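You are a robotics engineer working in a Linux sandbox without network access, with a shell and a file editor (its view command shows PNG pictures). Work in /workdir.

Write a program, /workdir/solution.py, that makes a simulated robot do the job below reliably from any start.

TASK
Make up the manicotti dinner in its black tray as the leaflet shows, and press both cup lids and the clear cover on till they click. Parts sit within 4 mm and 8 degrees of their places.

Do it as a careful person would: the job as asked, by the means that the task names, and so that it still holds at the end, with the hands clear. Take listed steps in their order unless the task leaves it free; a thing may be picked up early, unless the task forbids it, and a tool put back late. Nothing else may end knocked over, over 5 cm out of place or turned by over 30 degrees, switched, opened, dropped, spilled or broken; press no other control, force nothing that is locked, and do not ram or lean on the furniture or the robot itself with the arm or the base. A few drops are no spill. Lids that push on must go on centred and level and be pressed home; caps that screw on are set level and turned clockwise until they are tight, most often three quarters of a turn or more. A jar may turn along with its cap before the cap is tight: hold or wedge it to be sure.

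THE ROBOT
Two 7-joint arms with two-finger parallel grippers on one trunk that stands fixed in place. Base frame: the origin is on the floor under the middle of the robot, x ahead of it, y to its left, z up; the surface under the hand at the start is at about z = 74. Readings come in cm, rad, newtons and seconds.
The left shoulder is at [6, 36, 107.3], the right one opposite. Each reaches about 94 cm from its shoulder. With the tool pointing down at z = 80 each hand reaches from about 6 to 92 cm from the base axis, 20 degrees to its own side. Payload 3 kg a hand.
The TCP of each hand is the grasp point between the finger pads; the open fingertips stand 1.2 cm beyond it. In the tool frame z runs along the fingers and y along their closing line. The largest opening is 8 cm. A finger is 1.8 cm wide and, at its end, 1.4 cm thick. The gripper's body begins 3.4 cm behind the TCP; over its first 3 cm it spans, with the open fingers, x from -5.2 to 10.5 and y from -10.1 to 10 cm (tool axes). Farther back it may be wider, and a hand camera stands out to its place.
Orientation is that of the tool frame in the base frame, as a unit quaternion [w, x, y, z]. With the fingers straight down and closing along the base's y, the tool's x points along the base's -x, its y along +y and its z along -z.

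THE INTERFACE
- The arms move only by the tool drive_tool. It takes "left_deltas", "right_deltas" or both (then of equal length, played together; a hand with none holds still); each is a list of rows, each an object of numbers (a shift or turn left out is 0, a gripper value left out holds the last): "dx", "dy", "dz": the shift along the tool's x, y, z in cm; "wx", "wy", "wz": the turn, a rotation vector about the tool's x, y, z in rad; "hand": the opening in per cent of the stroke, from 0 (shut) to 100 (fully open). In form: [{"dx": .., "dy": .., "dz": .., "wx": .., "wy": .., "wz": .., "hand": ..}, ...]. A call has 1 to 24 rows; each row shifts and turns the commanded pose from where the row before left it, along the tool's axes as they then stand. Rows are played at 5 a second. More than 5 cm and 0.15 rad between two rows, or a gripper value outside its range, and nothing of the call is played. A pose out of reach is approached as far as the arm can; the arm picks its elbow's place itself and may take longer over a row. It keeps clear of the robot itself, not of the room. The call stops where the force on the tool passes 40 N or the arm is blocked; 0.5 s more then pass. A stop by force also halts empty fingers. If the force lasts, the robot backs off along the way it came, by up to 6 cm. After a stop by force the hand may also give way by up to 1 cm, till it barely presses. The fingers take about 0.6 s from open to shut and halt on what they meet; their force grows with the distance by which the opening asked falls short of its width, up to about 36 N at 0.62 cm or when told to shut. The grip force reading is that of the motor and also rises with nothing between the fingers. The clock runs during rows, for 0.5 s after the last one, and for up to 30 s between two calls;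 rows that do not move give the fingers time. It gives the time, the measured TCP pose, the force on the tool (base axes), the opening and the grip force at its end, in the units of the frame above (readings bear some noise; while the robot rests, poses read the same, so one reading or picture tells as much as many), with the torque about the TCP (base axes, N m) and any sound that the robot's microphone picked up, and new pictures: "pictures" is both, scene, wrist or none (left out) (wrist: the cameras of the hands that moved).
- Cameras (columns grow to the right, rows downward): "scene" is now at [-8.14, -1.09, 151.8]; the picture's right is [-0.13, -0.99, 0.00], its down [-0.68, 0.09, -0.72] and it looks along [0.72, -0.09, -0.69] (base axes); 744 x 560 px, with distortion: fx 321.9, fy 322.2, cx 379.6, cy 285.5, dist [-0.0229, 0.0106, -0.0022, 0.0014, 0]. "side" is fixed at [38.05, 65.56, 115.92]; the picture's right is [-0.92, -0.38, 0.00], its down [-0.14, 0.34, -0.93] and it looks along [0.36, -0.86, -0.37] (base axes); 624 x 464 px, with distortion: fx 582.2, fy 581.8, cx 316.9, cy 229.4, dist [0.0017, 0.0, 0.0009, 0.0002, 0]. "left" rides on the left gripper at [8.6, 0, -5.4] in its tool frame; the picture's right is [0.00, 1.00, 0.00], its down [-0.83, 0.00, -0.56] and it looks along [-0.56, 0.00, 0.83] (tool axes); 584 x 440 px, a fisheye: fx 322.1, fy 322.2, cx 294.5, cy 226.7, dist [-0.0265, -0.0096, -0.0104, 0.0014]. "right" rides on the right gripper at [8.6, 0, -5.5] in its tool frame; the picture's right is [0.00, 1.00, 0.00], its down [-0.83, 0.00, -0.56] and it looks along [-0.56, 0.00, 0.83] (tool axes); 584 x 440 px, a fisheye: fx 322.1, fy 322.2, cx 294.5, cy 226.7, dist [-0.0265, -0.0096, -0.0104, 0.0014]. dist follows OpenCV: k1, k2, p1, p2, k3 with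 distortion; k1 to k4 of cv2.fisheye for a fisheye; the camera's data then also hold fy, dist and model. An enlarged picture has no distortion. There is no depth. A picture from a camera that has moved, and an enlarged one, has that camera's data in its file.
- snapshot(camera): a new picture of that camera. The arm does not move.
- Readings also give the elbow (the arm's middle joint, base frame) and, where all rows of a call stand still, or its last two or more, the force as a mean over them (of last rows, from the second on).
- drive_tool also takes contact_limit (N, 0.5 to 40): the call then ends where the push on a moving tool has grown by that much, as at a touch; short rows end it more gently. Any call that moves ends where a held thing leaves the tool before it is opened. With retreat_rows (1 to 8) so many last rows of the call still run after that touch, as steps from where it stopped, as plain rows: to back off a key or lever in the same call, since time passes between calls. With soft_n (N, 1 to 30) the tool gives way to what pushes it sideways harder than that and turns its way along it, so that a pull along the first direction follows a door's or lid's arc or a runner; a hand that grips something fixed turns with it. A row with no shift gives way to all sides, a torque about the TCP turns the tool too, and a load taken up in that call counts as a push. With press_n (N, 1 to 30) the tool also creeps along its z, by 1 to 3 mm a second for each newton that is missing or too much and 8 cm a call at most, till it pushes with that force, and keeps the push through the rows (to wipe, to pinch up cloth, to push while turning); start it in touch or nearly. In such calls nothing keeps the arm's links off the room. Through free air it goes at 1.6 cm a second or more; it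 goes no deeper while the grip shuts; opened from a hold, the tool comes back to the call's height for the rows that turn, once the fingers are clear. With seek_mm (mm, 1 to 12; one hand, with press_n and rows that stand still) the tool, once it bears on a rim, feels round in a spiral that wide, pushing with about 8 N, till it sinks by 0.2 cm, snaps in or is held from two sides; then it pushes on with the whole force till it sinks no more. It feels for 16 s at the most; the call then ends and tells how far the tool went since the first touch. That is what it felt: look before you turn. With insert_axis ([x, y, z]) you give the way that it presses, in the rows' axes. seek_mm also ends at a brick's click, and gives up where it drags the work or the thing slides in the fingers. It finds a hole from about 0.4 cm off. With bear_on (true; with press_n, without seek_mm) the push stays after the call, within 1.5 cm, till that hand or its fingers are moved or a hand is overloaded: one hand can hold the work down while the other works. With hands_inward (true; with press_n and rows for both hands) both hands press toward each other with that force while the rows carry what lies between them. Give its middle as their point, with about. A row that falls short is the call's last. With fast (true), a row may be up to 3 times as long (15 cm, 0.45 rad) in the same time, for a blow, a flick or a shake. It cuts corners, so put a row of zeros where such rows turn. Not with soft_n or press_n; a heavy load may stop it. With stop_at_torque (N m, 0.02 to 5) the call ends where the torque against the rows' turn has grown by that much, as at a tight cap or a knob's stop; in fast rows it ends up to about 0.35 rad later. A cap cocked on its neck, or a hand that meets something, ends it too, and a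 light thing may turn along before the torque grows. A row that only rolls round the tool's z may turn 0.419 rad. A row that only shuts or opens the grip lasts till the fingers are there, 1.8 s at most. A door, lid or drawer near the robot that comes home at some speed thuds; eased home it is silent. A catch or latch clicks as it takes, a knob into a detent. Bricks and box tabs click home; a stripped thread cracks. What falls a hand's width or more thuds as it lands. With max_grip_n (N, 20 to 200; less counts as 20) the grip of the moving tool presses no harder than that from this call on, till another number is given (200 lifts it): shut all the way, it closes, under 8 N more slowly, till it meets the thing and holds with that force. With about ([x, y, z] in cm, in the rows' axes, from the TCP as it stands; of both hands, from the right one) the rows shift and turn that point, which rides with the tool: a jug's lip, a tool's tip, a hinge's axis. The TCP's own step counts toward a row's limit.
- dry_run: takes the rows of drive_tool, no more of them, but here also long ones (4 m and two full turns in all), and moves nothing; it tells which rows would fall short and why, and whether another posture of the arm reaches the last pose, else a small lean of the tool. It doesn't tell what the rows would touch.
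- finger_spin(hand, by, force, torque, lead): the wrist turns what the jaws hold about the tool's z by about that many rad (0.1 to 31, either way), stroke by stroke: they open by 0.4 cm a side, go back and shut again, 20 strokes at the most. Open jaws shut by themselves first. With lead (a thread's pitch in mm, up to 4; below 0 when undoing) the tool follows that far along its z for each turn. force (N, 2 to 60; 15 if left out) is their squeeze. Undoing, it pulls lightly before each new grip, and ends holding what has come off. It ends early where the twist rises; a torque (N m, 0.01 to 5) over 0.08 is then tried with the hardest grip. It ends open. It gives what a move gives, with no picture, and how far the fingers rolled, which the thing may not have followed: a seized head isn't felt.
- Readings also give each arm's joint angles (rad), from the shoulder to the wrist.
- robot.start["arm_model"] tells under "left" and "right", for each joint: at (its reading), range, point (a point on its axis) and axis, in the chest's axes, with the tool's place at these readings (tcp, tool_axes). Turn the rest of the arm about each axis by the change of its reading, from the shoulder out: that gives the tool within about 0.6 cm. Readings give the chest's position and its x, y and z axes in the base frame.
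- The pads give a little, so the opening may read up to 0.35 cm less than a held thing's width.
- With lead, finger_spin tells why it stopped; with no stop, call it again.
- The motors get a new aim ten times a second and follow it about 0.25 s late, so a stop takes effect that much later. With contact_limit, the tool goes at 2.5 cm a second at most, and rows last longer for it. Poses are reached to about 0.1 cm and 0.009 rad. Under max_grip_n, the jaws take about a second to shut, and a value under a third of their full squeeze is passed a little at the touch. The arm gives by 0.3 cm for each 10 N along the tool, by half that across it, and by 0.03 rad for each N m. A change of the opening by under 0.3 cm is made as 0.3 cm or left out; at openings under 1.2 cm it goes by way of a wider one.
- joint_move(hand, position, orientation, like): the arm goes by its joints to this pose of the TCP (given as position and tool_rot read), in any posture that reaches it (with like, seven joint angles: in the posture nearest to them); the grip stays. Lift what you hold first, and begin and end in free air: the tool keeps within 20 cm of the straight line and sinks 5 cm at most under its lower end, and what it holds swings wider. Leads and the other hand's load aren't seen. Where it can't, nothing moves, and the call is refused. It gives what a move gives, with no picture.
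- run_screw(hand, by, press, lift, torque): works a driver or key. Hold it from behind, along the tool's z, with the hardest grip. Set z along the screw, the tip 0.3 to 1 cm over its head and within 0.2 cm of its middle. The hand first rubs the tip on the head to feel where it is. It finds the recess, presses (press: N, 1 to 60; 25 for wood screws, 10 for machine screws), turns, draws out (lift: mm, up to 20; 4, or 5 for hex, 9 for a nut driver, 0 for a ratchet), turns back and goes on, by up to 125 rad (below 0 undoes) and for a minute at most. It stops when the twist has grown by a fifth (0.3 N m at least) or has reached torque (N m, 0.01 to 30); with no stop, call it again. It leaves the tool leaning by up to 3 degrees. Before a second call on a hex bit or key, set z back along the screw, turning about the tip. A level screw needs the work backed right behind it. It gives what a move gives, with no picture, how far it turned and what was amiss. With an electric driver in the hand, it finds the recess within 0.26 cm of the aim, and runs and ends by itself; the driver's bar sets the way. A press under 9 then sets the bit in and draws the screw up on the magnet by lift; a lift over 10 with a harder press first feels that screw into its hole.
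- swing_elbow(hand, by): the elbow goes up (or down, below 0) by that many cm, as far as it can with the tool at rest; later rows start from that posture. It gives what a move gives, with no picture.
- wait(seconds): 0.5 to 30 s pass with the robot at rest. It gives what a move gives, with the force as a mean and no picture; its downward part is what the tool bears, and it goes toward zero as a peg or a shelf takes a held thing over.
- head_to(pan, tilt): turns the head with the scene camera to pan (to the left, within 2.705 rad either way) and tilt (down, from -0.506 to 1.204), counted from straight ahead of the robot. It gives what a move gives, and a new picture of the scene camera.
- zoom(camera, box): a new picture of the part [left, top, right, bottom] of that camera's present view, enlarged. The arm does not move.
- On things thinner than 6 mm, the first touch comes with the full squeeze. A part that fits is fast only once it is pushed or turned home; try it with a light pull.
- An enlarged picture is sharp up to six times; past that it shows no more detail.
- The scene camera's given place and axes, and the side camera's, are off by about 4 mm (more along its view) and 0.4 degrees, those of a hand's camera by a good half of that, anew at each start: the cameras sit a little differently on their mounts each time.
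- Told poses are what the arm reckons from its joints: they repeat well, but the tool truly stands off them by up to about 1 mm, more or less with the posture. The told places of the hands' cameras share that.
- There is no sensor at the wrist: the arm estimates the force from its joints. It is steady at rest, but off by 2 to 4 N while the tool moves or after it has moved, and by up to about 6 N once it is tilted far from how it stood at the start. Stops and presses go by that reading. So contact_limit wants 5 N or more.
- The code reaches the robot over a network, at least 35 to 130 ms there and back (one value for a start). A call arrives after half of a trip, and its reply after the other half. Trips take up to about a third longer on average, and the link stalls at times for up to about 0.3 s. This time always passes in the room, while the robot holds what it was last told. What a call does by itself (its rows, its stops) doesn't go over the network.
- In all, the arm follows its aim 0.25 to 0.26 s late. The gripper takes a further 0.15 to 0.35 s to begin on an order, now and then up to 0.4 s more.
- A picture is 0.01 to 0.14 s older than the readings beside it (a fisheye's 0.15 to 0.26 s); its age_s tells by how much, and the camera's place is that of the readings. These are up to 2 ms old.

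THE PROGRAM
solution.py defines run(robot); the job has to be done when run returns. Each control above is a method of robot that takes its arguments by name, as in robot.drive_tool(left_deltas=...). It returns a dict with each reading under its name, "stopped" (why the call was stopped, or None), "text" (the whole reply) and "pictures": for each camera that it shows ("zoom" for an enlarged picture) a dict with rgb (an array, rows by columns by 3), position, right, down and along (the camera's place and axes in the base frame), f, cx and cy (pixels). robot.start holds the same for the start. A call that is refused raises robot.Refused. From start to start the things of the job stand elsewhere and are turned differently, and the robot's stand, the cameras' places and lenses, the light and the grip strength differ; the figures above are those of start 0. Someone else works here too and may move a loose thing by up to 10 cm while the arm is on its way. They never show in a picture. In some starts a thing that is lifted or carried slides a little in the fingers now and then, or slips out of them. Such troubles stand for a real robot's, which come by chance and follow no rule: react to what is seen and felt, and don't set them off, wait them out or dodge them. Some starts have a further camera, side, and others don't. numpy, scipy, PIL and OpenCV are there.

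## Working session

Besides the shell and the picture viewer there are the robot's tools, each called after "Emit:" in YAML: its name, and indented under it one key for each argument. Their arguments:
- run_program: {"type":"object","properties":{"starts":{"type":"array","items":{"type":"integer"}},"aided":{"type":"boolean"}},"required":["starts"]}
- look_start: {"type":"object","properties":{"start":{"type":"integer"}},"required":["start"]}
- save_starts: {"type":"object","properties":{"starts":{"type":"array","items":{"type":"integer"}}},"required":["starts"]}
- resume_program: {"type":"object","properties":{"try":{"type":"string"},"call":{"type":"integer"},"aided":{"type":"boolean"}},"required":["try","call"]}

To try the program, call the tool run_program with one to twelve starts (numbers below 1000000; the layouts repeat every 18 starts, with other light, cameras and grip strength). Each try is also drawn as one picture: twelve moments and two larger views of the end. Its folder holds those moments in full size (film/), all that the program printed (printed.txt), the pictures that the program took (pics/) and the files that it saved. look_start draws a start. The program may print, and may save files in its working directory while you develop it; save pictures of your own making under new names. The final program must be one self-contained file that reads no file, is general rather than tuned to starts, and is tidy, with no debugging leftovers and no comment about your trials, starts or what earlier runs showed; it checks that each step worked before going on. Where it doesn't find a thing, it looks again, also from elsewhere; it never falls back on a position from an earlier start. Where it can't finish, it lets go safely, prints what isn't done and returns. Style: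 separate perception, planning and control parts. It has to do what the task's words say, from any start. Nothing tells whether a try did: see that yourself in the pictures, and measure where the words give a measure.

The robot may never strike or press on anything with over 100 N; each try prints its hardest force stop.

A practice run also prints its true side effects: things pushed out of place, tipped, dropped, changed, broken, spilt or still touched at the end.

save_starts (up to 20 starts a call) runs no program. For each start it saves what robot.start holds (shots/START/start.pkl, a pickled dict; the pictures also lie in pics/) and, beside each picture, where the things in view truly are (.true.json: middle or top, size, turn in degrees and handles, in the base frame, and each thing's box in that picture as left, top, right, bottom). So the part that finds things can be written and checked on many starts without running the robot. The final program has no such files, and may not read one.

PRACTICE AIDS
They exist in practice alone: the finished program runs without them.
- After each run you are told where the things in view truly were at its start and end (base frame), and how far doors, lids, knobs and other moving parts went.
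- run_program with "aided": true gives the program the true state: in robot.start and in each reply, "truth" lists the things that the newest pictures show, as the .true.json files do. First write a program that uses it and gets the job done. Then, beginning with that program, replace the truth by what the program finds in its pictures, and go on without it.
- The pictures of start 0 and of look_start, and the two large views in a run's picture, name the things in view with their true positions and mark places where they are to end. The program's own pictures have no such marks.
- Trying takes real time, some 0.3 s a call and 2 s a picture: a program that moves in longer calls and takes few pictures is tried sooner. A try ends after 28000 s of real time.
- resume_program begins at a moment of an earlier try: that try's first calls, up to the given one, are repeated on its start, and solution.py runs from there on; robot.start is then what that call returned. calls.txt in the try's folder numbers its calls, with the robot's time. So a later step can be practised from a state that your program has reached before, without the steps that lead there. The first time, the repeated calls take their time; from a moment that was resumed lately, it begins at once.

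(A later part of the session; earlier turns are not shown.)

```bash
cd /workdir; cat src/d_world.py src/e_planning.py
```

```text
FALLEN_RISE = 2.4                   # about how high over the table a part lies that has fallen on the tray
TIPPED = 28                         # a cup or lid that leans by more degrees has to be stood up first
ROUGH_FIT, FAIR_FIT = 0.2, 0.45     # shares of an outline found: enough to go on from, enough to believe
NEARBY, FAR_OFF = 3.0, 11.0         # how far from its last place a part is looked for
LOOKALIKES = ({SPINACH, PESTO}, {MARINARA, MEATBALL}, {MARINARA, CHEESE}, {LID, MEATBALL})


def model_of(kind, floor=0.0, fallen=False):
    return CoverModel() if kind is COVER else PartModel(kind, floor, fallen)


def yaws(step, near=0.0, within=90):
    return [turn(Z, near + i * step) for i in range(-(within // step), within // step + 1)]


def postures(form, fallen, near=0.0, within=90):
    """The turns in which to look for a part; a long one within so many degrees of the yaw near."""
    level = yaws({ROLL: 9, DOME: 5}[form], near, within) if form in (ROLL, DOME) else [np.eye(3)]
    return level + [R @ lean for R in level for lean in form.leans if fallen]


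def tilt_of(form, pose):
    """By how many degrees a part leans."""
    if form is ROLL:
        return abs(90 - angle_between(pose.R[:, 0], Z))
    return 0.0 if form is BALL else angle_between(pose.R[:, 2], Z)


def tidied(form, pose):
    """The same pose with the turns that the part's shape doesn't show taken out."""
    if form is BALL:
        return Pose(pose.p)
    if form is ROLL:
        along = pose.R[:, 0] * (1 if pose.R[0, 0] >= 0 else -1)
        side = unit(np.cross(Z, along))
        return Pose(pose.p, np.stack([along, side, np.cross(along, side)], 1))
    return pose if form is DOME else Pose(pose.p, swing(Z, pose.R[:, 2]))


def has_colour(view, kind, pose):
    """Whether a part at that pose shows its kind's colour, and more of it than of other kinds of its form."""
    if not kind.colour:
        return True
    fallen = tilt_of(kind.form, pose) > TIPPED
    pixels = view.project(PartModel(kind, fallen=fallen).probes(pose, view.eye)[0])
    clear = sample(view.clear, pixels)
    shares = {other: (sample(view.colour(other.shade(fallen)), pixels) * clear).sum() / max(clear.sum(), 10)
              for other in KINDS if other.form is kind.form}
    return shares[kind] > 0.2 and shares[kind] == max(shares.values())


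def with_label_ahead(views, pose):
    """The cover's pose, turned round if need be so that the printed label is where it belongs."""
    def print_contrast(candidate):
        contrasts = [0.0]
        for view in views:
            pixels = view.project(candidate.apply(LABEL))
            if sample(view.clear, pixels).min() > 0.5:
                contrasts.append(sample(view.tone((0.33, 0.33, 0.33)), pixels).std())
        return max(contrasts)

    return max((pose, pose @ Pose(R=turn(Z, 180))), key=print_contrast)


class World:
    """What is known of the table: the tray, the board, the leaflet, the parts and their seats."""

    def __init__(self):
        self.tray = self.tray_home = self.board = None
        self.parts = []
        self.seats = leaflet_seats()
        self.in_vain = []       # where the part that is sought now was thought to be, and wasn't

    # ---- where things are ----

    def over_tray(self, point, margin=0.0):
        return (np.abs(self.tray.inverse().apply(point)[..., :2]) < np.add(TRAY_HALF, margin)).all(-1)

    def over_board(self, point, margin=0.0):
        if self.board is None:
            return np.zeros(np.shape(point)[:-1], bool)
        return (np.abs(self.board.inverse().apply(point)[..., :2]) < np.add(BOARD_HALF, margin)).all(-1)

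    def seat_pose(self, seat):
        return self.tray @ seat.local

    def seat_near(self, form, point, within=0.8):
        """The seat for that form which lies under the point, if there is one."""
        for seat in self.seats:
            ready = seat.under is None or seat.under.part is not None
            if seat.kind.form is form and ready and np.linalg.norm((self.seat_pose(seat).p - point)[:2]) < within:
                return seat
        return None

    def rest_height(self, form, point):
        """The height of the origin of such a part when it rests there."""
        seat = self.seat_near(form, point)
        if seat is not None:
            return self.seat_pose(seat).p[2]
        if self.over_tray(point):
            return self.tray.p[2] + TRAY_DECK + form.foot
        return TABLE_Z + BOARD_THICKNESS * self.over_board(point) + form.foot

    def resting_points(self, form, eye, point):
        """Where on the line of sight through the point such a part would be at rest, the likeliest first."""
        ray = (point - eye) / (point - eye)[2]
        heights = [self.seat_pose(seat).p[2] for seat in self.seats if seat.kind.form is form][:1]
        heights += [TABLE_Z + form.foot + thickness for thickness in (BOARD_THICKNESS, 0)]
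        points = [point + ray * (height - point[2]) for height in heights]
        return [there + ray * (self.rest_height(form, there) - there[2]) for there in points
                if abs(self.rest_height(form, there) - there[2]) < 0.3]

    def is_sunk(self, form, pose):
        """Whether a part at that pose would reach into what lies under it."""
        points = pose.apply(form.skin)
        floor = TABLE_Z + BOARD_THICKNESS * self.over_board(points, -0.5) + TRAY_FLOOR * self.over_tray(points)
        return (points[:, 2] < floor - 0.25).any()

    def is_possible(self, part):
        """Whether the part, as measured, keeps out of what lies under it and of the seated parts."""
        seated = [seat.part for seat in self.seats if seat.part is not None and part.kind is not COVER]
        return not (self.is_sunk(part.form, part.pose.shifted(0.5 * Z))
                    or any(part.form.overlap(part.pose, other.pose.apply(other.form.body)) > 0.7 for other in seated))

    def lies_flat(self, part):
        """Whether a part rests level on the table, on the board, on the tray's deck or in a seat."""
        return (tilt_of(part.form, part.pose) < 0.5
                and abs(part.pose.p[2] - self.rest_height(part.form, part.pose.p)) < 0.25)

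    def loose(self, kind):
        seated = [seat.part for seat in self.seats]
        return [part for part in self.parts if part.kind is kind and part not in seated]

    def is_free(self, part, pose, margin):
        """Whether the part would keep that far from all other parts at that pose."""
        others = [other.pose.apply(other.form.body) for other in self.parts if other is not part]
        return not others or cKDTree(np.vstack(others)).query(pose.apply(part.form.body))[0].min() > margin

    def is_in(self, part, seat):
        """Whether the part lies well in that seat."""
        goal = self.seat_pose(seat)
        off = part.pose.p - goal.p
        askew = angle_between(part.pose.R[:, 0], goal.R[:, 0]) if part.form in (ROLL, DOME) else 0
        return (np.linalg.norm(off[:2]) < 0.36 and abs(off[2]) < 0.25 and askew < 3.5
                and tilt_of(part.form, part.pose) < part.form.level_within)

    def obstacles(self, without=None):
        """Points on everything that is known to stand on the table, but for one part."""
        if self.tray is None:
            return np.zeros((0, 3))
        walls = [rectangle(*np.subtract(TRAY_HALF, inset), 0.3, 0)[0] + TRAY_RIM * Z for inset in (0, TRAY_WALL)]
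        deck = lattice([*np.negative(TRAY_HALF), TRAY_DECK], [*TRAY_HALF, TRAY_DECK], 0.6)
        holder = [rectangle(*np.subtract(HOLDER_HALF, inset), 0.6, 0)[0] + HOLDER_TOP * Z for inset in (0, 0.8)]
        points = [self.tray.apply(np.vstack([*walls, deck, *holder, LEAFLET_ZONE]))]
        if self.board is not None:
            top = lattice([*np.negative(BOARD_HALF), BOARD_THICKNESS], [*BOARD_HALF, BOARD_THICKNESS], 0.6)
            points.append(self.board.apply(top))
        return np.vstack(points + [part.pose.apply(part.form.body) for part in self.parts if part is not without])

    # ---- from afar ----

    def find_tray(self, overview, views):
        """Look for the tray all over the overview and fit it in the other views. Tells if it was found."""
        fits = [fit(TRAY, views, pose @ Pose(R=turn(Z, spin)), [1, 1, 0.3, 1e-4, 1e-4, 0.05], FAR_REACHES)
                for _, pose in search(overview, TRAY, WORK_MIDDLE, WORK_HALF, yaws(6))[:3]
                for spin in (0, 180)]
        pose, quality = max(fits, key=lambda result: result[1], default=(None, 0))
        if quality > 0.6:
            self.tray = self.tray_home = Pose([*pose.p[:2], TABLE_Z], turn(Z, pose.yaw))
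        return quality > 0.6

    def find_board(self, overview):
        for _, pose in search(overview, BOARD, WORK_MIDDLE, WORK_HALF, yaws(5))[:1]:
            self.board = fit(BOARD, [overview], pose, [1, 1, 0.02, 1e-4, 1e-4, 0.05], FAR_REACHES)[0]

    def find_loose_parts(self, looks):
        """Replace the parts that aren't seated by those seen in looks: (view, middle, half size)."""
        self.parts = [seat.part for seat in self.seats if seat.part is not None]
        for (ways, least), kind in itertools.product((([False], 0.5), ([False, True], 0.0)), KINDS):
            found = [entry for fallen in ways if self.lacks(kind) for entry in self.sightings(looks, kind, fallen)]
            for merit, pose, eye, fallen in sorted(found, key=lambda entry: -entry[0]):
                if merit > least and self.lacks(kind) and not self.is_taken(kind, pose, eye, fallen):
                    pose = with_label_ahead([look[0] for look in looks], pose) if kind is COVER else pose
                    self.parts.append(Part(kind, tidied(kind.form, pose)))

    def lacks(self, kind):
        return sum(part.kind is kind for part in self.parts) < kind.count

    def sightings(self, looks, kind, fallen):
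        """Where the looks show such a part, upright or fallen, as (merit, pose, camera's place, fallen)."""
        rise = FALLEN_RISE if fallen else 0 if kind in (LID, COVER) else BOARD_THICKNESS
        model, height = model_of(kind, fallen=fallen), TABLE_Z + kind.form.foot + rise
        matches = [(score ** 0.5 * self.credit(kind, pose, view.eye), pose, view) for view, middle, half in looks
                   for score, pose in search(view, model, np.append(middle, height), half,
                                             postures(kind.form, fallen))[:12]
                   if score > 0.25 and not self.is_taken(kind, pose, view.eye, fallen)]
        found = []
        for score, pose, view in sorted(matches, key=lambda match: -match[0])[:12]:
            pose, quality = self.refine_far(view, kind, pose, fallen)
            if quality > (ROUGH_FIT if fallen else FAIR_FIT) and has_colour(view, kind, pose):
                found.append((score * quality * (0.75 if fallen else 1), pose, view.eye, fallen))
        return found

    def credit(self, kind, pose, eye):
        """Less than 1 for a match on a part of a like colour, or at a place that was searched in vain."""
        in_vain = sum(np.linalg.norm(np.cross(unit(point - eye), pose.p - eye)) < NEARBY for point in self.in_vain)
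        return 0.4 ** (in_vain + self.is_taken(kind, pose, eye, False))

    def is_taken(self, kind, pose, eye, fallen, but=None):
        """Whether a known part explains a match at that pose; a fallen part may lie on one of another kind."""
        for part in self.parts:
            if part is not but and (part.kind is kind or {part.kind, kind} in LOOKALIKES and not fallen):
                rays = unit(part.pose.apply(part.form.body * 0.6) - eye)
                if np.linalg.norm(np.cross(rays, pose.p - eye), axis=1).min() < 0.7:
                    return True
        return False

    def refine_far(self, view, kind, pose, fallen):
        """Fit a match seen from afar; if it is upright, on whatever it must be resting."""
        yaw = 0.15 if kind.form in (ROLL, DOME) else 1e-4
        if fallen:
            return fit(model_of(kind), [view], pose, [0.8, 0.8, 0.8, 0.12, 0.12, yaw], FAR_REACHES, pose.R)
        pose, quality = fit(model_of(kind), [view], pose, [1, 1, 0.02, 1e-4, 1e-4, yaw], FAR_REACHES[1:])
        points = self.resting_points(kind.form, view.eye, pose.p)
        return (Pose(points[0], pose.R) if points else pose), quality

    # ---- from close by ----

    def in_front(self, view, part):
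        """The view without the parts that stand between its camera and this one."""
        distance = np.linalg.norm(part.pose.p - view.eye)
        return view.behind([other.pose.apply(other.form.skin) for other in self.parts
                            if other is not part and other.kind is not COVER
                            and np.linalg.norm(other.pose.p - view.eye) < distance])

    def see_tray(self, view, held=None):
        """Measure the tray afresh; the parts in it go along."""
        bodies = [part.pose.apply(part.form.skin) for part in self.parts]
        tray, quality = fit(TRAY, [view.behind(bodies)], self.tray_home,
                            [0.1, 0.1, 0.08, 0.003, 0.003, 0.004], (0.5, 0.3, 0.2, 0.12))
        if quality > 0.45:
            change = tray @ self.tray.inverse()
            for part in self.parts:
                if part is not held and self.over_tray(part.pose.p):
                    part.pose = change @ part.pose
            self.tray = tray
        return quality > 0.45

    def measure(self, views, kind, guess):
        """Fit a part that lies near guess: at rest on its support if the views agree, else freely."""
        form, eye = kind.form, views[0].eye
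        model = model_of(kind, self.tray.p[2] + TRAY_DECK + 0.1 if self.over_tray(guess.p) else 0)
        yaw = 0.2 if form in (ROLL, DOME) else 1e-4
        lean = {BALL: 1e-4, DOME: 0.05}.get(form, 0.12) * len(views)
        free, free_quality = fit(model, views, guess, [1, 1, 0.8, lean, lean, yaw], NEAR_REACHES, guess.R)
        free = tidied(form, free)
        point = min(self.resting_points(form, eye, free.p), key=lambda p: abs(p[2] - free.p[2]), default=None)
        if point is not None:
            low = free.p[2] - point[2] < (0.9 if form is BALL else 0.55) / len(views) ** 0.5
            sunk = len(views) == 1 and self.is_sunk(form, free)
            if low and (tilt_of(form, free) < form.level_within or sunk):
                level, quality = fit(model, views, Pose(point, turn(Z, free.yaw)),
                                     [1, 1, 0.05, 0.002, 0.002, yaw], NEAR_REACHES[1:])
                if quality > 0.45:
                    return tidied(form, level), (quality + free_quality) / 2
        return free, free_quality

    def guesses(self, view, part, within, fallen):
        """Poses up to that far from the part's at which the view may show it, upright or fallen on something."""
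        point = part.pose.p
        heights = TABLE_Z + part.form.foot + FALLEN_RISE * np.arange(0.25, 2, 0.5) if fallen else point[2:]
        turns = postures(part.form, fallen, part.pose.yaw, 90 if within > NEARBY else 20)
< truncated lines 275-342 >
...l, [view], Pose(pose.p, guess.R), [0.2, 0.12, 0.2, 0.003, 0.004, yaw],
                            NEAR_REACHES[1:], tool.R)
    return tool.inverse() @ pose, quality


# ======================================================================================
# Planning
# ======================================================================================

PITCHES = (-16, -8, 0, 4, 8, 12, 15)            # degrees that the fingers lean away from the hand's camera
SLANTED_HOLDS = [(pitch, shift * np.sign(pitch), height)    # for a part that has tipped or turned over
                 for pitch in range(-150, 151, 10) for shift in (0, 0.8)
                 for height in ((1.0, 0.5) if abs(pitch) <= 90 else (-0.3, -0.7))]
MOST_LEAN = 52
WRIST_RANGE = (-120, 112)
LEAST_REACH, LEAST_ROOM = 0.6, 0.2
STOPOVER_COST = 1.5
LANE = 6.5                                      # how far in front of the tray a cup may be carried
ROLLING_STROKE = 2.6                            # after this a round part has rolled out from under the fingers


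def pointing_down(point, yaw=0.0, pitch=0.0):
    return Pose(point, turn(Z, yaw) @ turn(Y, -pitch) @ DOWN)


def bearing(side, point):
    """The direction, in degrees, in which the point lies from that arm's shoulder."""
    x, y, _ = point - SHOULDER[side]
    return np.degrees(np.arctan2(y, x))


def spare_reach(side, tool):
    """How much farther the arm could stretch at that pose of its tool."""
    along = tool.R[:, 2]
    wrist = tool.p - WRIST_TO_TCP * along - SHOULDER[side]
    depth = wrist @ along
    return ARM_LENGTH - np.hypot(depth, np.sqrt(wrist @ wrist - depth ** 2) - WRIST_OFFSET)


def wrist_roll(side, tool):
    """About how the arm's last joint stands at that pose of its tool, in degrees."""
    roll = SIDES[side] * (Pose(R=tool.R @ DOWN).yaw - bearing(side, tool.p))
    return (roll + 225) % 360 - 225


def lean_of(tool):
    return angle_between(tool.R[:, 2], -Z)


def able_hands(tool):
    return [side for side in SIDES if lean_of(tool) < MOST_LEAN
            and spare_reach(side, tool) > LEAST_REACH and WRIST_RANGE[0] < wrist_roll(side, tool) < WRIST_RANGE[1]]


def posture_cost(side, tool):
    return 0.025 * lean_of(tool) + 0.003 * abs(wrist_roll(side, tool)) + 1.5 * max(1.8 - spare_reach(side, tool), 0)


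def finger_room(tool, width, obstacles):
    """How far each finger can open from a part of that width; below zero where the hand doesn't fit."""
    local = tool.inverse().apply(obstacles)
    high = local[local[:, 2] < PALM_Z + 0.5]
    if any(((high > low - 0.5) & (high < top + 0.5)).all(1).any() for low, top in HAND_BOXES):
        return -np.inf
    if tool.apply(hand_points(width))[:, 2].min() < TABLE_Z + 0.05:
        return -np.inf
    x, y, z = np.abs(local[:, 0]), np.abs(local[:, 1]) - width / 2, local[:, 2]
    beside = (x < FINGER_HALF_WIDTH + 0.25) & (y > 0.05) & (z < FINGER[0][0])
    heights, _, backs = np.array(FINGER[::-1]).T
    return np.min(y[beside] - np.interp(z[beside], heights, backs), initial=2.0)


@dataclass
class Grasp:
    tool: Pose
    room: float
    cost: float


def grasps(form, pose, obstacles, tools=None, holds=None):
    """The best grasp of a part at that pose for each way to hold it: hand, pitch, shift, height and end.

    tools, the present poses of the hands, makes those grasps cheaper that need little turning.
    holds lists the pitches, shifts and heights to try in place of the usual ones.
    """
    near = obstacles[np.linalg.norm((obstacles - pose.p)[:, :2], axis=1) < 17]
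    near = near[near[:, 2] > pose.p[2] - 3]
    best = {}
    holds = itertools.product(PITCHES, form.shifts, form.heights) if holds is None else holds
    for (pitch, shift, height), spin in itertools.product(holds, form.spins):
        point = (height + 0.5 * abs(np.sin(np.radians(pitch)))) * Z - shift * turn(Z, spin)[:, 0]
        tool = pose @ pointing_down(point, spin, pitch)
        able = able_hands(tool)
        room = finger_room(tool, form.width, near) if able else 0
        for side in able if room > LEAST_ROOM else ():
            cost = (posture_cost(side, tool) + 0.12 * abs(shift) + 4 * abs(height - form.heights[0])
                    + 1.5 * max(1.0 - room, 0) + 4 * max(0.45 - room, 0)
                    + (0.004 * tools[side].gap(tool)[1] if tools else 0))
            way = (side, pitch, shift, height, spin if form is DOME else 0)
            if way not in best or cost < best[way].cost:
                best[way] = Grasp(tool, room, cost)
    return best


@dataclass
class Move:
    """One hand takes a part and sets it in a seat; cost includes what is left to do after that."""

    side: str
    part: Part
    seat: Seat
    pick: Grasp
    place: Grasp
    cost: float


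def cheapest_way(picks, places):
    """The cost and the way to hold a part that suit both ends of a move best."""
    return min(((pick.cost + places[way].cost, way) for way, pick in picks.items() if way in places),
               default=(np.inf, None))


def board_spots(world, part, margin):
    """A few places on the board, near the right arm, where a part has that much free board around it."""
    if world.board is None or part.form is DOME:
        return []
    half = BOARD_HALF - np.abs(part.form.body[:, :2]).max(0) - margin
    height = BOARD_THICKNESS + part.form.foot
    poses = [world.board @ Pose(point) for point in lattice([*-half, height], [*half, height], 2.5)]
    poses.sort(key=lambda pose: np.linalg.norm(pose.p - SHOULDER["right"]))
    return list(itertools.islice((pose for pose in poses if world.is_free(part, pose, margin)), 0, 6, 2))


def stopovers(world, part, seat):
    """Empty seats and free spots on the board where a part can wait for the other hand."""
    seats = [other for other in world.seats if other.kind.form is part.form and other is not seat
             and not other.clicks and world.is_free(part, world.seat_pose(other), 0.3)]
    spots = [Seat("board", part.kind, world.tray.inverse() @ pose) for pose in board_spots(world, part, 1.5)]
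    return [stop for stop in seats + spots if np.linalg.norm(world.seat_pose(stop).p - part.pose.p) > 1.5]


def plan_righting(world, part, tools):
    """A move that takes a tipped cup or lid at a slant and leaves it on the board so that it stands up.

    Where that can't be done at once, a cup is first laid on its side there.
    """
    form, obstacles = part.form, world.obstacles(without=part)
    picks = grasps(form, part.pose, obstacles, tools, SLANTED_HOLDS)
    holds = {way[1:4] for way in picks}
    for leans in ((np.eye(3), *leans_all_round(20)), leans_all_round(*CUP_ON_SIDE) if form is CUP else ()):
        moves = []
        for spot, lean in itertools.product(board_spots(world, part, 4.0)[:1], leans):
            pose = spot @ Pose(-((form.body @ lean[2]).min() + form.foot) * Z, lean)
            there = grasps(form, pose, obstacles, holds=holds)
            cost, way = cheapest_way(picks, there)
            if way:
                stop = Seat("board", part.kind, world.tray.inverse() @ pose)
                moves.append(Move(way[0], part, stop, picks[way], there[way], cost))
        if moves:
            return min(moves, key=lambda move: move.cost)
    return None


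def plan_move(world, part, seat, tools):
    """The next move that brings the part to its seat, straight or by a stopover; None if there is none."""
    if part.form in (CUP, DISC) and tilt_of(part.form, part.pose) > TIPPED:
        return plan_righting(world, part, tools)
    obstacles = world.obstacles(without=part)
    picks = grasps(part.form, part.pose, obstacles, tools)
    places = grasps(part.form, world.seat_pose(seat), obstacles)
    cost, way = cheapest_way(picks, places)
    move = way and Move(way[0], part, seat, picks[way], places[way], cost)
    for stop in stopovers(world, part, seat) if picks and cost > STOPOVER_COST else ():
        there = grasps(part.form, world.seat_pose(stop), obstacles)
        first, way = cheapest_way(picks, there)
        total = first + cheapest_way(there, places)[0] + STOPOVER_COST * (1 if stop in world.seats else 2)
        if total < cost:
            cost, move = total, Move(way[0], part, stop, picks[way], there[way], total)
    return move


def poses_over(part, height):
    """The hands that reach a point that high over the part and their poses there, the easiest first."""
    options = []
    for pitch, shift, spin in itertools.product(PITCHES, part.form.shifts, part.form.spins):
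        tool = part.pose @ pointing_down(height * Z - shift * turn(Z, spin)[:, 0], spin, pitch)
        options += [(posture_cost(side, tool) + 0.12 * shift, side, tool) for side in able_hands(tool)]
    return [option[1:] for option in sorted(options, key=lambda option: option[0])]


@dataclass
class Drag:
    """Shut fingers, at the pose tool, bear on a part's top and draw it along by a level vector."""

    side: str
    tool: Pose
    by: np.ndarray


def plan_drag(world, part):
    """The drag that gets a hemmed-in part to where it is easiest to take; None if there is none."""
    form, obstacles = part.form, world.obstacles(without=part)
    options = []
    for direction in circle(1, 8) @ turn(Z, part.pose.yaw).T if form not in (CUP, DOME) else ():
        rolls = form is BALL or form is ROLL and abs(direction @ part.pose.R[:, 0]) < 0.9
        for length in range(2, 6 if rolls else 20, 2):
            poses = [part.pose.shifted(gone * direction) for gone in (length - 1, length)]
            if max(form.overlap(pose, obstacles) for pose in poses) > form.overlap(part.pose, obstacles) + 0.25:
                break
            costs = [grasp.cost for grasp in grasps(form, poses[-1], obstacles).values()]
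            stroke = ROLLING_STROKE if rolls else length
            options.append((min(costs, default=np.inf) + 0.2 * length, stroke * direction))
    for cost, by in sorted(options, key=lambda option: option[0]):
        for side, tool in poses_over(part, form.foot + FINGER[0][0]) if cost < np.inf else ():
            path = [tool.shifted(share * by + 0.2 * Z) for share in np.linspace(0, 1, 8)]
            if all(side in able_hands(pose) and finger_room(pose, 0, obstacles) > 0 for pose in path):
                return Drag(side, tool, by)
    return None


def setting_pose(form, tool, held, goal):
    """The pose of the tool, near the given one, that brings a part held like that to the goal."""
    now = (tool @ held).R
    if form is DOME:
        correction = goal.R @ now.T
    elif form is ROLL:
        correction = swing(now[:, 0], goal.R[:, 0] * np.sign(now[:, 0] @ goal.R[:, 0]))
    else:
        correction = np.eye(3) if form is BALL else swing(now[:, 2], goal.R[:, 2])
    return Pose(goal.p - correction @ tool.R @ held.p, correction @ tool.R)


class Relief:
    """The height of what stands on the table, widened by a centimetre all round."""

    SIZE, CELL = 400, 0.5

    def __init__(self, obstacles):
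        heights = np.full((self.SIZE, self.SIZE), TABLE_Z, np.float32)
        np.maximum.at(heights, self.cells(obstacles), obstacles[:, 2])
        self.heights = cv2.dilate(heights, np.ones((5, 5)))

    def cells(self, points):
        cells = np.rint((points - WORK_MIDDLE)[:, :2] / self.CELL).astype(int) + self.SIZE // 2
        return tuple(cells.clip(0, self.SIZE - 1).T)

    def safe_height(self, tool, bulk):
        """The lowest height of the TCP at which bulk, points in the tool's frame, clears everything."""
        points = tool.apply(bulk)
        return tool.p[2] + (self.heights[self.cells(points)] - points[:, 2]).max()


def at_least(pose, height):
    return pose.shifted(max(height - pose.p[2], 0) * Z)


def midway(side, start, end):
    """The pose halfway between two, turned the way round that the wrist can go."""
    middle = start.toward(end, 0.5)
    roll = wrist_roll(side, start) - wrist_roll(side, end)
    long_way = abs(roll + SIDES[side] * (bearing(side, start.p) - bearing(side, end.p))) > 180
    return Pose(middle.p, turn(Z, 180 * long_way) @ middle.R)


def route(side, start, end, bulk, relief, margin):
    """Poses that take the tool up, across and down to end, no higher than it must go."""
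    ways = []
    for detour in (0, 4, 8):
        corners = [start, midway(side, start, end).shifted(-detour * X), end]
        height = margin + max(relief.safe_height(a.toward(b, share), bulk) for a, b in zip(corners, corners[1:])
                              for share in np.linspace(0, 1, 14))
        ways.append((height + 0.2 * detour, [at_least(pose, height) for pose in corners] + [end]))
    return min(ways, key=lambda way: way[0])[1]


def lowest_track(side, start, end, bulk, relief, front):
    """Points from start to end, behind x = front and in the arm's reach, that keep to low ground."""
    ends = np.array([start.p, end.p]) * [1, 1, 0]
    low, high = ends.min(0) - 3 * Y, ends.max(0) + 3 * Y + 6 * X
    points = np.vstack([ends, lattice([min(low[0], front), low[1], 0], high, 1.5)])
    stretch = np.linalg.norm((points - SHOULDER[side])[:, :2], axis=1)
    points = points[stretch <= stretch[:2].max() + 1.0]
    widened = bulk * [1.15, 1.15, 1]    # the steps from point to point cut corners
    heights = np.array([relief.safe_height(Pose(point, start.R), widened) for point in points])
    tolls = (heights - heights.min() + 1) ** 2 + 4
    steps = cKDTree(points).sparse_distance_matrix(cKDTree(points), 3.4).toarray()
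    _, onward = dijkstra(steps * np.maximum.outer(tolls, tolls), indices=1, return_predecessors=True)
    track = [0]
    while onward[track[-1]] >= 0:
        track.append(onward[track[-1]])
    return points[track[:-1] + [1] if len(track) > 1 else [0, 1]]


def low_route(side, start, end, bulk, relief, margin, front):
    """Poses that take a load which mustn't fall far to end, close over the lowest ground there is."""
    track = lowest_track(side, start, end, bulk, relief, front)
    marks = np.append(0, np.cumsum(np.linalg.norm(np.diff(track, axis=0), axis=1)))
    middle, poses = midway(side, start, end), []
    for share in np.linspace(0, 1, 12 + int(marks[-1] / 1.4)):
        turned = start.toward(middle, 2 * share) if share < 0.5 else middle.toward(end, 2 * share - 1)
        poses.append(Pose([np.interp(share * marks[-1], marks, values) for values in track.T], turned.R))
    points = np.array([pose.p for pose in poses])
    heights = margin + np.array([relief.safe_height(pose, bulk) for pose in poses])
    dips = np.maximum(np.linalg.norm(points[:, None] - points, axis=2) - 1.5, 0)
    return [pose.shifted(height * Z) for pose, height in zip(poses, (heights - dips).max(1))] + [end]


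def lookout(side, point, turned=0):
    """A pose over the point, or as near it as the arm reaches, turned so far from the way the arm points."""
    while spare_reach(side, pointing_down(point)) < 3:
        point = point + 0.5 * unit((SHOULDER[side] - point) * [1, 1, 0])
    return pointing_down(point, bearing(side, point) + turned)
```

```bash
cd /workdir; sed -n 268,344p src/d_world.py
```

```text
        return free, free_quality

    def guesses(self, view, part, within, fallen):
        """Poses up to that far from the part's at which the view may show it, upright or fallen on something."""
        point = part.pose.p
        heights = TABLE_Z + part.form.foot + FALLEN_RISE * np.arange(0.25, 2, 0.5) if fallen else point[2:]
        turns = postures(part.form, fallen, part.pose.yaw, 90 if within > NEARBY else 20)
        model = model_of(part.kind, fallen=fallen)
        return [pose for height in heights if within
                for score, pose in search(view, model, np.append(point[:2], height), within, turns)[:4]
                if score > 0.2]

    def take_best_fit(self, views, part, guesses, least=FAIR_FIT):
        """Give the part the pose that fits best from these guesses. Tells how well it fits; 0 if none does."""
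        kind, fallen, fits = part.kind, len(views) > 1, []

        def believable(pose):
            return not all(self.is_taken(kind, pose, view.eye, fallen, part) for view in views)

        for guess in filter(believable, guesses):
            pose, quality = self.measure(views, kind, guess)
            if quality > least and believable(pose) and any(has_colour(view, kind, pose) for view in views):
                fits.append((quality - 0.015 * np.linalg.norm(pose.p - part.pose.p), quality, pose))
        _, quality, pose = max(fits, key=lambda result: result[0], default=(0, 0, part.pose))
        turned_round = kind is COVER and pose.R[:, 0] @ part.pose.R[:, 0] < 0
        part.pose = pose @ Pose(R=turn(Z, 180)) if turned_round else pose
        return quality

    def see_part(self, view, part, within):
        """Measure a part afresh, looking up to that far from where it was. Tells how well it was seen."""
        view = self.in_front(view, part)
        return self.take_best_fit([view], part, [part.pose] + self.guesses(view, part, within, False))

    def study(self, views, part):
        """Measure a part that may lie any way, in views from several sides. Tells how well it was seen."""
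        views = [self.in_front(view, part) for view in views]
        guesses = [pose for fallen in (False, True) for pose in self.guesses(views[-1], part, FAR_OFF, fallen)]
        quality = self.take_best_fit(views, part, [part.pose] + guesses, ROUGH_FIT)
        for _ in range(1 if quality > FAIR_FIT else 2):
            turns = postures(part.form, True, part.pose.yaw, 0)
            self.take_best_fit(views, part, [part.pose] + [Pose(part.pose.p, R) for R in turns], ROUGH_FIT)
        quality = self.take_best_fit(views, part, [part.pose])
        return quality if self.is_possible(part) else 0

    def confirm(self, view, seat):
        """Whether the view shows the seat's part in it."""
        part, pose = seat.part, self.seat_pose(seat)
        part.pose = pose
        seen = self.see_part(view, part, 0) and np.linalg.norm((part.pose.p - pose.p)[:2]) < 0.6
        part.pose = pose
        return seen

    def see_neighbours(self, view, part):
        """Measure the loose parts near this one afresh, as far as the view shows them well."""
        for other in self.parts:
            near = np.linalg.norm(other.pose.p - part.pose.p) < 10
            if other is not part and near and other in self.loose(other.kind) and other.kind is not COVER:
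                if sample(view.clear, view.project(other.pose.apply(other.form.skin))).mean() > 0.8:
                    self.see_part(view, other, 0)


def measure_held(view, kind, tool, expected):
    """The pose of a held part in the tool's frame, where it may have slid or tipped between the pads."""
    form, model, guess = kind.form, model_of(kind), tool @ expected
    yaw = 0.015 if form in (ROLL, DOME) else 1e-4
    tip = 1e-4 if form is BALL else 0.1
    starts = [(0, 0), (0.6, 0)] + ([] if form is BALL else [(0.2, 0.1), (0.2, -0.1)])
    fits = []
    for sunk, tipped in starts:
        start = tool @ Pose(sunk * Z, turn(Y, np.degrees(tipped))) @ expected
        fits.append(fit(model, [view], start, [0.35, 0.12, 0.4, tip / 10, tip, yaw], NEAR_REACHES, tool.R))
    pose, quality = max(fits, key=lambda result: result[1] - 0.1 * np.linalg.norm(result[0].p - guess.p))
    tipped = abs(np.degrees(Rotation.from_matrix(pose.R @ guess.R.T).as_rotvec() @ tool.R[:, 1]))
    if form is not BALL and tipped < 0.7 * form.level_within:
        pose, quality = fit(model, [view], Pose(pose.p, guess.R), [0.2, 0.12, 0.2, 0.003, 0.004, yaw],
                            NEAR_REACHES[1:], tool.R)
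    return tool.inverse() @ pose, quality
```

```bash
cd /workdir; cat src/f_control.py
```

```text
# ======================================================================================
# Control
# ======================================================================================

PARKED = {side: pointing_down([60, 58 * sign, 100]) for side, sign in SIDES.items()}
LOOKOUTS = {"left": [pointing_down([72, y, TABLE_Z + 22]) for y in (24, 2)],
            "right": [pointing_down([72, y, TABLE_Z + 22]) for y in (-20, -44)]}
MOST_ROWS, ROW_TURN = 24, 7.0
TOUCH_N, DRAG_N = 5, 5
LEAST_GRIP_N, LOST_GRIP_N = 3.0, 0.6
PRESS_N = (14, 22, 30)
HOVER = 2.2
MOVES_PER_SEAT, MOST_SEARCHES = 16, 5


class Mishap(Exception):
    """A step went wrong in a way that a fresh look may put right."""


class OutOfSight(Mishap):
    """A part isn't where it was thought to be."""


class Unfinished(Exception):
    """The job can't be brought to its end."""


class Arm:
    """One arm with its gripper and its camera."""

    def __init__(self, robot, side):
        self.robot, self.side, self.reply = robot, side, robot.start
        self.aim = self.pose
        self.mount = np.zeros(6)
        self.hold = None            # the opening at which it holds a part
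        self.clicked = False

    @property
    def pose(self):
        w, x, y, z = self.reply[f"{self.side}_tool_rot"]
        return Pose(self.reply[f"{self.side}_position"], Rotation.from_quat([x, y, z, w]).as_matrix())

    @property
    def opening(self):
        return self.reply[f"{self.side}_grip_width"]

    @property
    def grip_force(self):
        return self.reply[f"{self.side}_grasp_force"]

    def drive(self, rows, end, **options):
        """Play rows that lead to the pose end. Tells if they ran through."""
        self.reply = self.robot.drive_tool(**{f"{self.side}_deltas": rows}, **options)
        self.clicked |= "snap" in self.reply["text"]
        distance, angle = end.gap(self.pose)
        lost_track = self.reply["stopped"] or "press_n" in options or distance > 0.3 or angle > 1.5
        self.aim = end.toward(self.pose, 1.0 if lost_track else 0.3)
        if self.hold is not None and (self.opening < self.hold - 0.5 or self.grip_force < LOST_GRIP_N):
            self.hold = None
            raise Mishap("the part slipped out of the fingers")
        return not self.reply["stopped"]

    def follow(self, poses, step, **options):
        """Go through the poses in rows of at most step. Tells if the arm got there unstopped."""
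        stops = [self.aim]
        for goal in poses:
            start, (distance, angle) = stops[-1], stops[-1].gap(goal)
            count = int(np.ceil(max(distance / step, angle / ROW_TURN) - 0.002))
            stops += [start.toward(goal, (i + 1) / count) for i in range(count)]
        for first in range(0, len(stops) - 1, MOST_ROWS):
            batch = stops[first:first + MOST_ROWS + 1]
            changes = [a.inverse() @ b for a, b in zip(batch, batch[1:])]
            rows = [dict(zip(("dx", "dy", "dz", "wx", "wy", "wz"),
                             map(float, [*change.p, *Rotation.from_matrix(change.R).as_rotvec()])))
                    for change in changes]
            if not self.drive(rows, batch[-1], **options):
                return False
        return True

    def go(self, *poses, step=4.0):
        if not self.follow(poses, step):
            raise Mishap(f"the {self.side} arm was stopped on its way")

    def feel_toward(self, goal):
        """Creep to the goal, or till the tool touches something."""
        self.follow([goal], 0.3, contact_limit=TOUCH_N)

    def open_to(self, opening):
        self.hold, rows = None, [{"hand": float(100 * min(opening / FULL_OPENING, 1))}, {}]
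        for _ in range(2):
            if abs(opening - self.opening) < 0.1 or self.drive(rows, self.aim):
                break

    def close_on(self, form):
        self.clicked = False
        self.drive([{"hand": 100 * form.shut_to / FULL_OPENING}, {}, {}], self.aim, max_grip_n=form.squeeze)
        if self.grip_force < LEAST_GRIP_N or abs(self.opening - form.width) > 0.55:
            self.open_to(max(self.opening, form.width) + 0.45)
            raise Mishap("the fingers missed the part")
        self.hold = self.opening

    def press(self, force, **options):
        self.drive([{}] * 8, self.aim, press_n=force, **options)

    def raise_elbow(self):
        """Swing the elbow back up if it has strayed to one side, where it could meet the room."""
        ahead, elbow = (point - SHOULDER[self.side] for point in (self.pose.p, self.reply[f"{self.side}_elbow"]))
        if abs(elbow @ unit(np.cross(Z, ahead))) > 6:
            self.reply = self.robot.swing_elbow(hand=self.side, by=20)

    def look(self):
        self.reply = self.robot.wait(seconds=0.5)
        picture = self.robot.snapshot(camera=self.side)["pictures"][self.side]
        return View(picture, self.pose, self.opening).mounted(self.mount)


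class Head:
    """The scene camera."""

    def __init__(self, robot):
        self.robot, self.mount = robot, np.zeros(6)

    def overview(self):
        x, y, z = WORK_MIDDLE - self.robot.start["pictures"]["scene"]["position"]
        reply = self.robot.head_to(pan=float(np.arctan2(y, x)), tilt=float(np.arctan2(-z, np.hypot(x, y))))
        return View(reply["pictures"]["scene"]).mounted(self.mount)

    def close_ups(self, overview):
        """Enlarged views of the left, middle and right of the table, each with the middle of what it shows."""
        looks = []
        for y in (30, -1, -32):
            middle = WORK_MIDDLE + y * Y
            pixel, half = overview.project(middle + Z), 0.27 * overview.focal * np.array([1, 0.75])
            reply = self.robot.zoom(camera="scene", box=[int(v) for v in (*(pixel - half), *(pixel + half))])
            looks.append((View(reply["pictures"]["zoom"]).mounted(self.mount), middle[:2], (24, 18)))
        return looks


class Cook:
    """Does the job step by step and checks each step."""

    def __init__(self, robot):
        self.robot, self.world, self.head = robot, World(), Head(robot)
        self.arms = {side: Arm(robot, side) for side in SIDES}

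    def make_dinner(self):
        """Keep working on the first empty seat of the leaflet till there is none."""
        self.set_up()
        tries, upset, sought = dict.fromkeys(self.world.seats, 0), False, 0
        while empty := [seat for seat in self.world.seats if seat.part is None]:
            seat = empty[0]
            tries[seat] += 1
            if tries[seat] > MOVES_PER_SEAT or sought > MOST_SEARCHES:
                raise Unfinished(f"no {seat.kind.name} could be set in the {seat.name}")
            try:
                if upset:
                    self.let_go()
                    self.survey(thorough=sought > 1)
                if not seat.clicks or self.inspect():
                    self.advance(seat)
                upset, sought = False, 0
            except (Mishap, self.robot.Refused) as mishap:
                print(f"{seat.kind.name} for the {seat.name}: {mishap}")
                upset, sought = True, sought + 1 if isinstance(mishap, OutOfSight) else 0
            if not sought:
                self.world.in_vain.clear()

    # ---- moving about ----

    def travel(self, arm, goal):
        """Take an empty hand to the goal, over everything on the table."""
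        if np.linalg.norm((goal.p - arm.aim.p)[:2]) < 1 and goal.gap(arm.aim)[1] < 5:
            return arm.go(goal)
        relief = Relief(self.world.obstacles())
        poses = route(arm.side, arm.aim, goal, hand_points(FULL_OPENING), relief, 2.5)
        arm.go(*[at_least(pose, TABLE_Z + 10) for pose in poses[:-1]], goal)

    def park(self, *sides):
        for arm in (self.arms[side] for side in sides):
            if arm.aim.gap(PARKED[arm.side])[0] > 1:
                arm.raise_elbow()
                self.travel(arm, PARKED[arm.side])
                arm.open_to(FULL_OPENING)
                arm.raise_elbow()

    def take_arm(self, side):
        self.park(*(other for other in SIDES if other != side))
        return self.arms[side]

    def hover(self, arm, pose):
        """Take an open hand to that pose, or as much higher as the things around ask for."""
        relief = Relief(self.world.obstacles())
        self.travel(arm, at_least(pose, relief.safe_height(pose, hand_points(FULL_OPENING)) + 0.8))
        arm.open_to(FULL_OPENING)

    def look_from(self, arm, pose):
        self.hover(arm, pose)
        return arm.look()

    def let_go(self):
        """Set down whatever a hand still holds, and lift the hands off the work."""
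        for arm in self.arms.values():
            if arm.hold is not None:
                opening, arm.hold = arm.hold + 0.6, None
                arm.feel_toward(arm.aim.shifted((TABLE_Z + 1.4 - arm.aim.p[2]) * Z))
                arm.open_to(opening)
            arm.follow([at_least(arm.aim, TABLE_Z + 10)], 1.5)

    # ---- getting to know the table ----

    def hand_looks(self):
        for side, poses in LOOKOUTS.items():
            for pose in poses:
                yield self.look_from(self.take_arm(side), pose), pose.p[:2], (20, 15)

    def set_up(self):
        """Find the tray, set the cameras right by it, and find all else."""
        world = self.world
        self.park(*SIDES)
        overview = self.head.overview()
        close_ups = [look[0] for look in self.head.close_ups(overview)]
        if not (world.find_tray(overview, close_ups)
                or any(world.find_tray(view, [view]) for view, *_ in self.hand_looks())):
            raise Unfinished("the tray is nowhere to be seen")
        for side in SIDES:
            self.set_camera_right(self.take_arm(side))
        self.head.mount = calibrate_head(close_ups, world.tray)
        self.survey()

    def set_camera_right(self, arm):
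        """Find the error of the mount of the arm's camera, and with it the tray's exact pose."""
        world = self.world
        for height in (12, 15, 18):
            views = [self.look_from(arm, lookout(arm.side, world.tray.p + height * Z, turned))
                     for turned in (-55, 55, 0)]
            tray, mount, quality = calibrate_hand(views, world.tray)
            if quality > 0.7:
                world.tray, world.tray_home, arm.mount = tray, tray, mount
                return
        raise Unfinished(f"the {arm.side} hand's camera can't make out the tray")

    def survey(self, thorough=False):
        """Find the loose parts from the head, and also from the hands if need be."""
        self.park(*SIDES)
        overview = self.head.overview()
        looks = self.head.close_ups(overview)
        self.world.find_board(overview)
        self.world.find_loose_parts(looks)
        if thorough or len(self.world.parts) < len(self.world.seats):
            self.world.find_loose_parts(looks + list(self.hand_looks()))

    def inspect(self):
        """Check from above that the parts are still in their seats, unless a loose one hides them. Tells if so."""
        world = self.world
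        if any(world.over_tray(part.pose.apply(part.form.body)).any() for kind in KINDS for part in world.loose(kind)):
            return True
        arm = self.take_arm("right")
        filled_seats = [seat for seat in world.seats if seat.part is not None]
        doubtful = [seat for seat in filled_seats if not any(other.under is seat for other in filled_seats)]
        for yaw in (0, -60, 60):
            if doubtful:
                view = self.look_from(arm, pointing_down(world.tray.p + 13 * Z, world.tray.yaw + yaw))
                world.see_tray(view)
                doubtful = [seat for seat in doubtful if not world.confirm(view, seat)]
        for seat in doubtful:
            seat.part = None
        if doubtful:
            self.survey()
        return not doubtful

    # ---- one seat ----

    def plan(self, part, seat):
        return plan_move(self.world, part, seat, {side: arm.aim for side, arm in self.arms.items()})

    def advance(self, seat):
        """Bring a part to the seat, or to a stopover on its way there."""
        world = self.world
        parts = world.loose(seat.kind)
        if not parts:
            raise OutOfSight("none is in sight")
        parts = [part for part in parts if world.over_tray(part.pose.p)] or parts
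        moves = [move for move in (self.plan(part, seat) for part in parts if world.lies_flat(part)) if move]
        first = min(moves, key=lambda move: move.cost + 0.1 * move.pick.tool.gap(move.place.tool)[0], default=None)
        move = first and self.close_in(first, seat)
        if move is None and seat.part is None:
            move = self.look_all_round(first.part if first else parts[0], seat)
        if move is not None:
            arm = self.arms[move.side]
            held = self.pick(arm, move)
            self.carry(arm, move, held)
            self.place(arm, move, held)
            self.check(arm, move, seat)

    def found_seated(self, part, seat):
        """Whether the part lies in the seat already; if so, it counts as seated from now on."""
        if not seat.clicks and self.world.is_in(part, seat):
            seat.part = part
        return seat.part is part

    def close_in(self, move, seat):
        """Measure the part from ever nearer till it lies still. Gives the move, if all is plain and there is one."""
        world, part, height, within = self.world, move.part, 7.0, FAR_OFF
        for _ in range(6):
            before, looked = part.pose, move
            view = self.look_from(self.take_arm(move.side), move.pick.tool.shifted(height * Z))
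            if world.see_part(view, part, within) < part.form.sure_fit or not world.lies_flat(part):
                break
            world.see_neighbours(view, part)
            move = None if self.found_seated(part, seat) else self.plan(part, seat)
            if move is None:
                break
            shift, turned = looked.pick.tool.gap(move.pick.tool)
            still = np.linalg.norm(part.pose.p - before.p) < 0.35
            if height < 5 and still and move.side == looked.side and turned < 20:
                return move
            height, within = (3.5, NEARBY) if shift < 4 and move.side == looked.side else (7.0, FAR_OFF)
        return None

    def look_all_round(self, part, seat):
        """Measure a part that lies awkwardly from three sides. Gives the move, or draws the part into the open."""
        arm = self.take_arm(min(SIDES, key=lambda side: np.linalg.norm(part.pose.p - SHOULDER[side])))
        point, height = part.pose.p, part.form.heights[0] + 6 + 2 * (len(self.world.in_vain) % 3)
        views = [self.look_from(arm, lookout(arm.side, point + height * Z, turned)) for turned in (-65, 65, 0)]
        if not self.world.study(views, part):
            self.world.in_vain.append(point)
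            raise OutOfSight("it isn't where it was")
        self.world.see_neighbours(views[-1], part)
        if self.found_seated(part, seat):
            return None
        move = self.plan(part, seat)
        if move is None:
            self.drag(part)
        else:
            self.hover(self.take_arm(move.side), move.pick.tool.shifted(-4 * move.pick.tool.R[:, 2]))
        return move

    def drag(self, part):
        """Draw a part that no hand can take to where one can."""
        drag = plan_drag(self.world, part)
        if drag is None:
            raise Mishap("no hand can take it")
        arm = self.take_arm(drag.side)
        self.travel(arm, drag.tool.shifted(2 * Z))
        arm.open_to(0)
        arm.feel_toward(drag.tool.shifted(-0.6 * Z))
        arm.follow([arm.aim.shifted(drag.by)], 0.4, press_n=DRAG_N)
        arm.go(arm.aim.shifted(3 * Z), step=1.0)
        part.pose = part.pose.shifted(drag.by)

    def pick(self, arm, move):
        """Take the part. Gives its pose in the tool's frame."""
        tool, form = move.pick.tool, move.part.form
        above = tool.shifted(tool.R[:, 2] * (arm.aim.p[2] - tool.p[2]) / tool.R[2, 2])
        arm.go(above)
        arm.open_to(form.width + min(move.pick.room, 1.8))
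        for aside, slack in ((0, 0.3), (0, 0.3), (0.17, 0.5), (-0.17, 0.5)):
            if aside:
                short = (tool.p - arm.pose.p) @ tool.R[:, 2]
                arm.go(arm.aim @ Pose(-0.6 * Z), tool @ Pose([0, aside, -0.6 - short]), step=0.6)
            arm.feel_toward(tool @ Pose(aside * Y))
            if (tool.p - arm.pose.p) @ tool.R[:, 2] < slack:
                arm.close_on(form)
                return tool.inverse() @ move.part.pose
        arm.go(above, step=1.0)
        raise Mishap("the fingers came down on something")

    def carry(self, arm, move, held):
        """Bring the held part over its seat; a standing cup, which a fall may tip over, on the lowest way."""
        part, body = move.part, held.apply(move.part.form.body)
        trip = (arm.side, arm.aim, move.place.tool.shifted(HOVER * Z), np.vstack([body, hand_points(arm.hold)]),
                Relief(self.world.obstacles(without=part)), 1.0 + 0.08 * np.linalg.norm(body, axis=1).max())
        if part.form is CUP and tilt_of(CUP, part.pose) <= TIPPED:
            arm.go(*low_route(*trip, front=self.world.tray.p[0] - TRAY_HALF[0] - LANE), step=1.5)
        else:
            arm.go(*route(*trip), step=1.5)

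    def line_up(self, arm, move, held):
        """Measure the held part and the tray in one picture. Gives the tool's pose that seats the part."""
        part = move.part
        for _ in range(3):
            view = arm.look()
            seen, quality = measure_held(view, part.kind, arm.pose, held)
            held = seen if quality > 0.35 else held
            part.pose = arm.pose @ held
            if part.kind is not COVER:
                self.world.see_tray(view, part)
            goal = setting_pose(part.form, move.place.tool, held, self.world.seat_pose(move.seat))
            shift, turned = arm.pose.gap(goal.shifted(HOVER * Z))
            arm.go(goal.shifted(HOVER * Z), step=1.0)
            if shift < 0.5 and turned < 1.5:
                break
        return goal

    def place(self, arm, move, held):
        """Lower the part into its seat, press it home if it has to click, and let it go."""
        seat, form = move.seat, move.part.form
        goal = self.line_up(arm, move, held)
        for offset in (0 * X, 0.2 * X, -0.2 * X, 0.2 * Y, -0.2 * Y):
            aim = goal.shifted(self.world.tray.R @ offset)
            if offset.any():
                arm.go(arm.aim.shifted(0.6 * Z), aim.shifted(1.5 * Z), step=0.6)
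            arm.feel_toward(aim.shifted(-0.25 * Z))
            if arm.pose.p[2] - goal.p[2] < 0.45:
                break
        for force in PRESS_N:
            if seat.clicks and not arm.clicked:
                arm.press(force)
        if seat.clicks and not arm.clicked:
            arm.press(PRESS_N[-1], seek_mm=3)
        arm.open_to(form.width + np.clip(move.place.room, 0.45, 0.9))
        arm.go(arm.aim.shifted(-3 * arm.aim.R[:, 2]), step=1.0)
        move.part.pose = self.world.seat_pose(seat)

    def check(self, arm, move, seat):
        """See where the part lies now; it counts as seated if that is right and it clicked where it must."""
        world, part = self.world, move.part
        view = self.look_from(arm, move.place.tool.shifted(5 * Z))
        if part.kind is not COVER:
            world.see_tray(view)
        seen = world.see_part(view, part, NEARBY)
        if move.seat is seat and (arm.clicked if seat.clicks else seen and world.is_in(part, seat)):
            seat.part = part


def run(robot):
    cook = Cook(robot)
    try:
        cook.make_dinner()
    except Exception as trouble:    # whatever it is, the hands have to let go safely
        print(f"Giving up: {trouble} ({type(trouble).__name__}).")
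    try:
        cook.let_go()
        cook.park(*SIDES)
    except (Mishap, robot.Refused) as trouble:
        print(f"The hands couldn't be parked: {trouble}.")
    missing = [f"{seat.kind.name} ({seat.name})" for seat in cook.world.seats if seat.part is None]
    print("Not done: " + ", ".join(missing) if missing else "The dinner is made up; lids and cover clicked home.")
```

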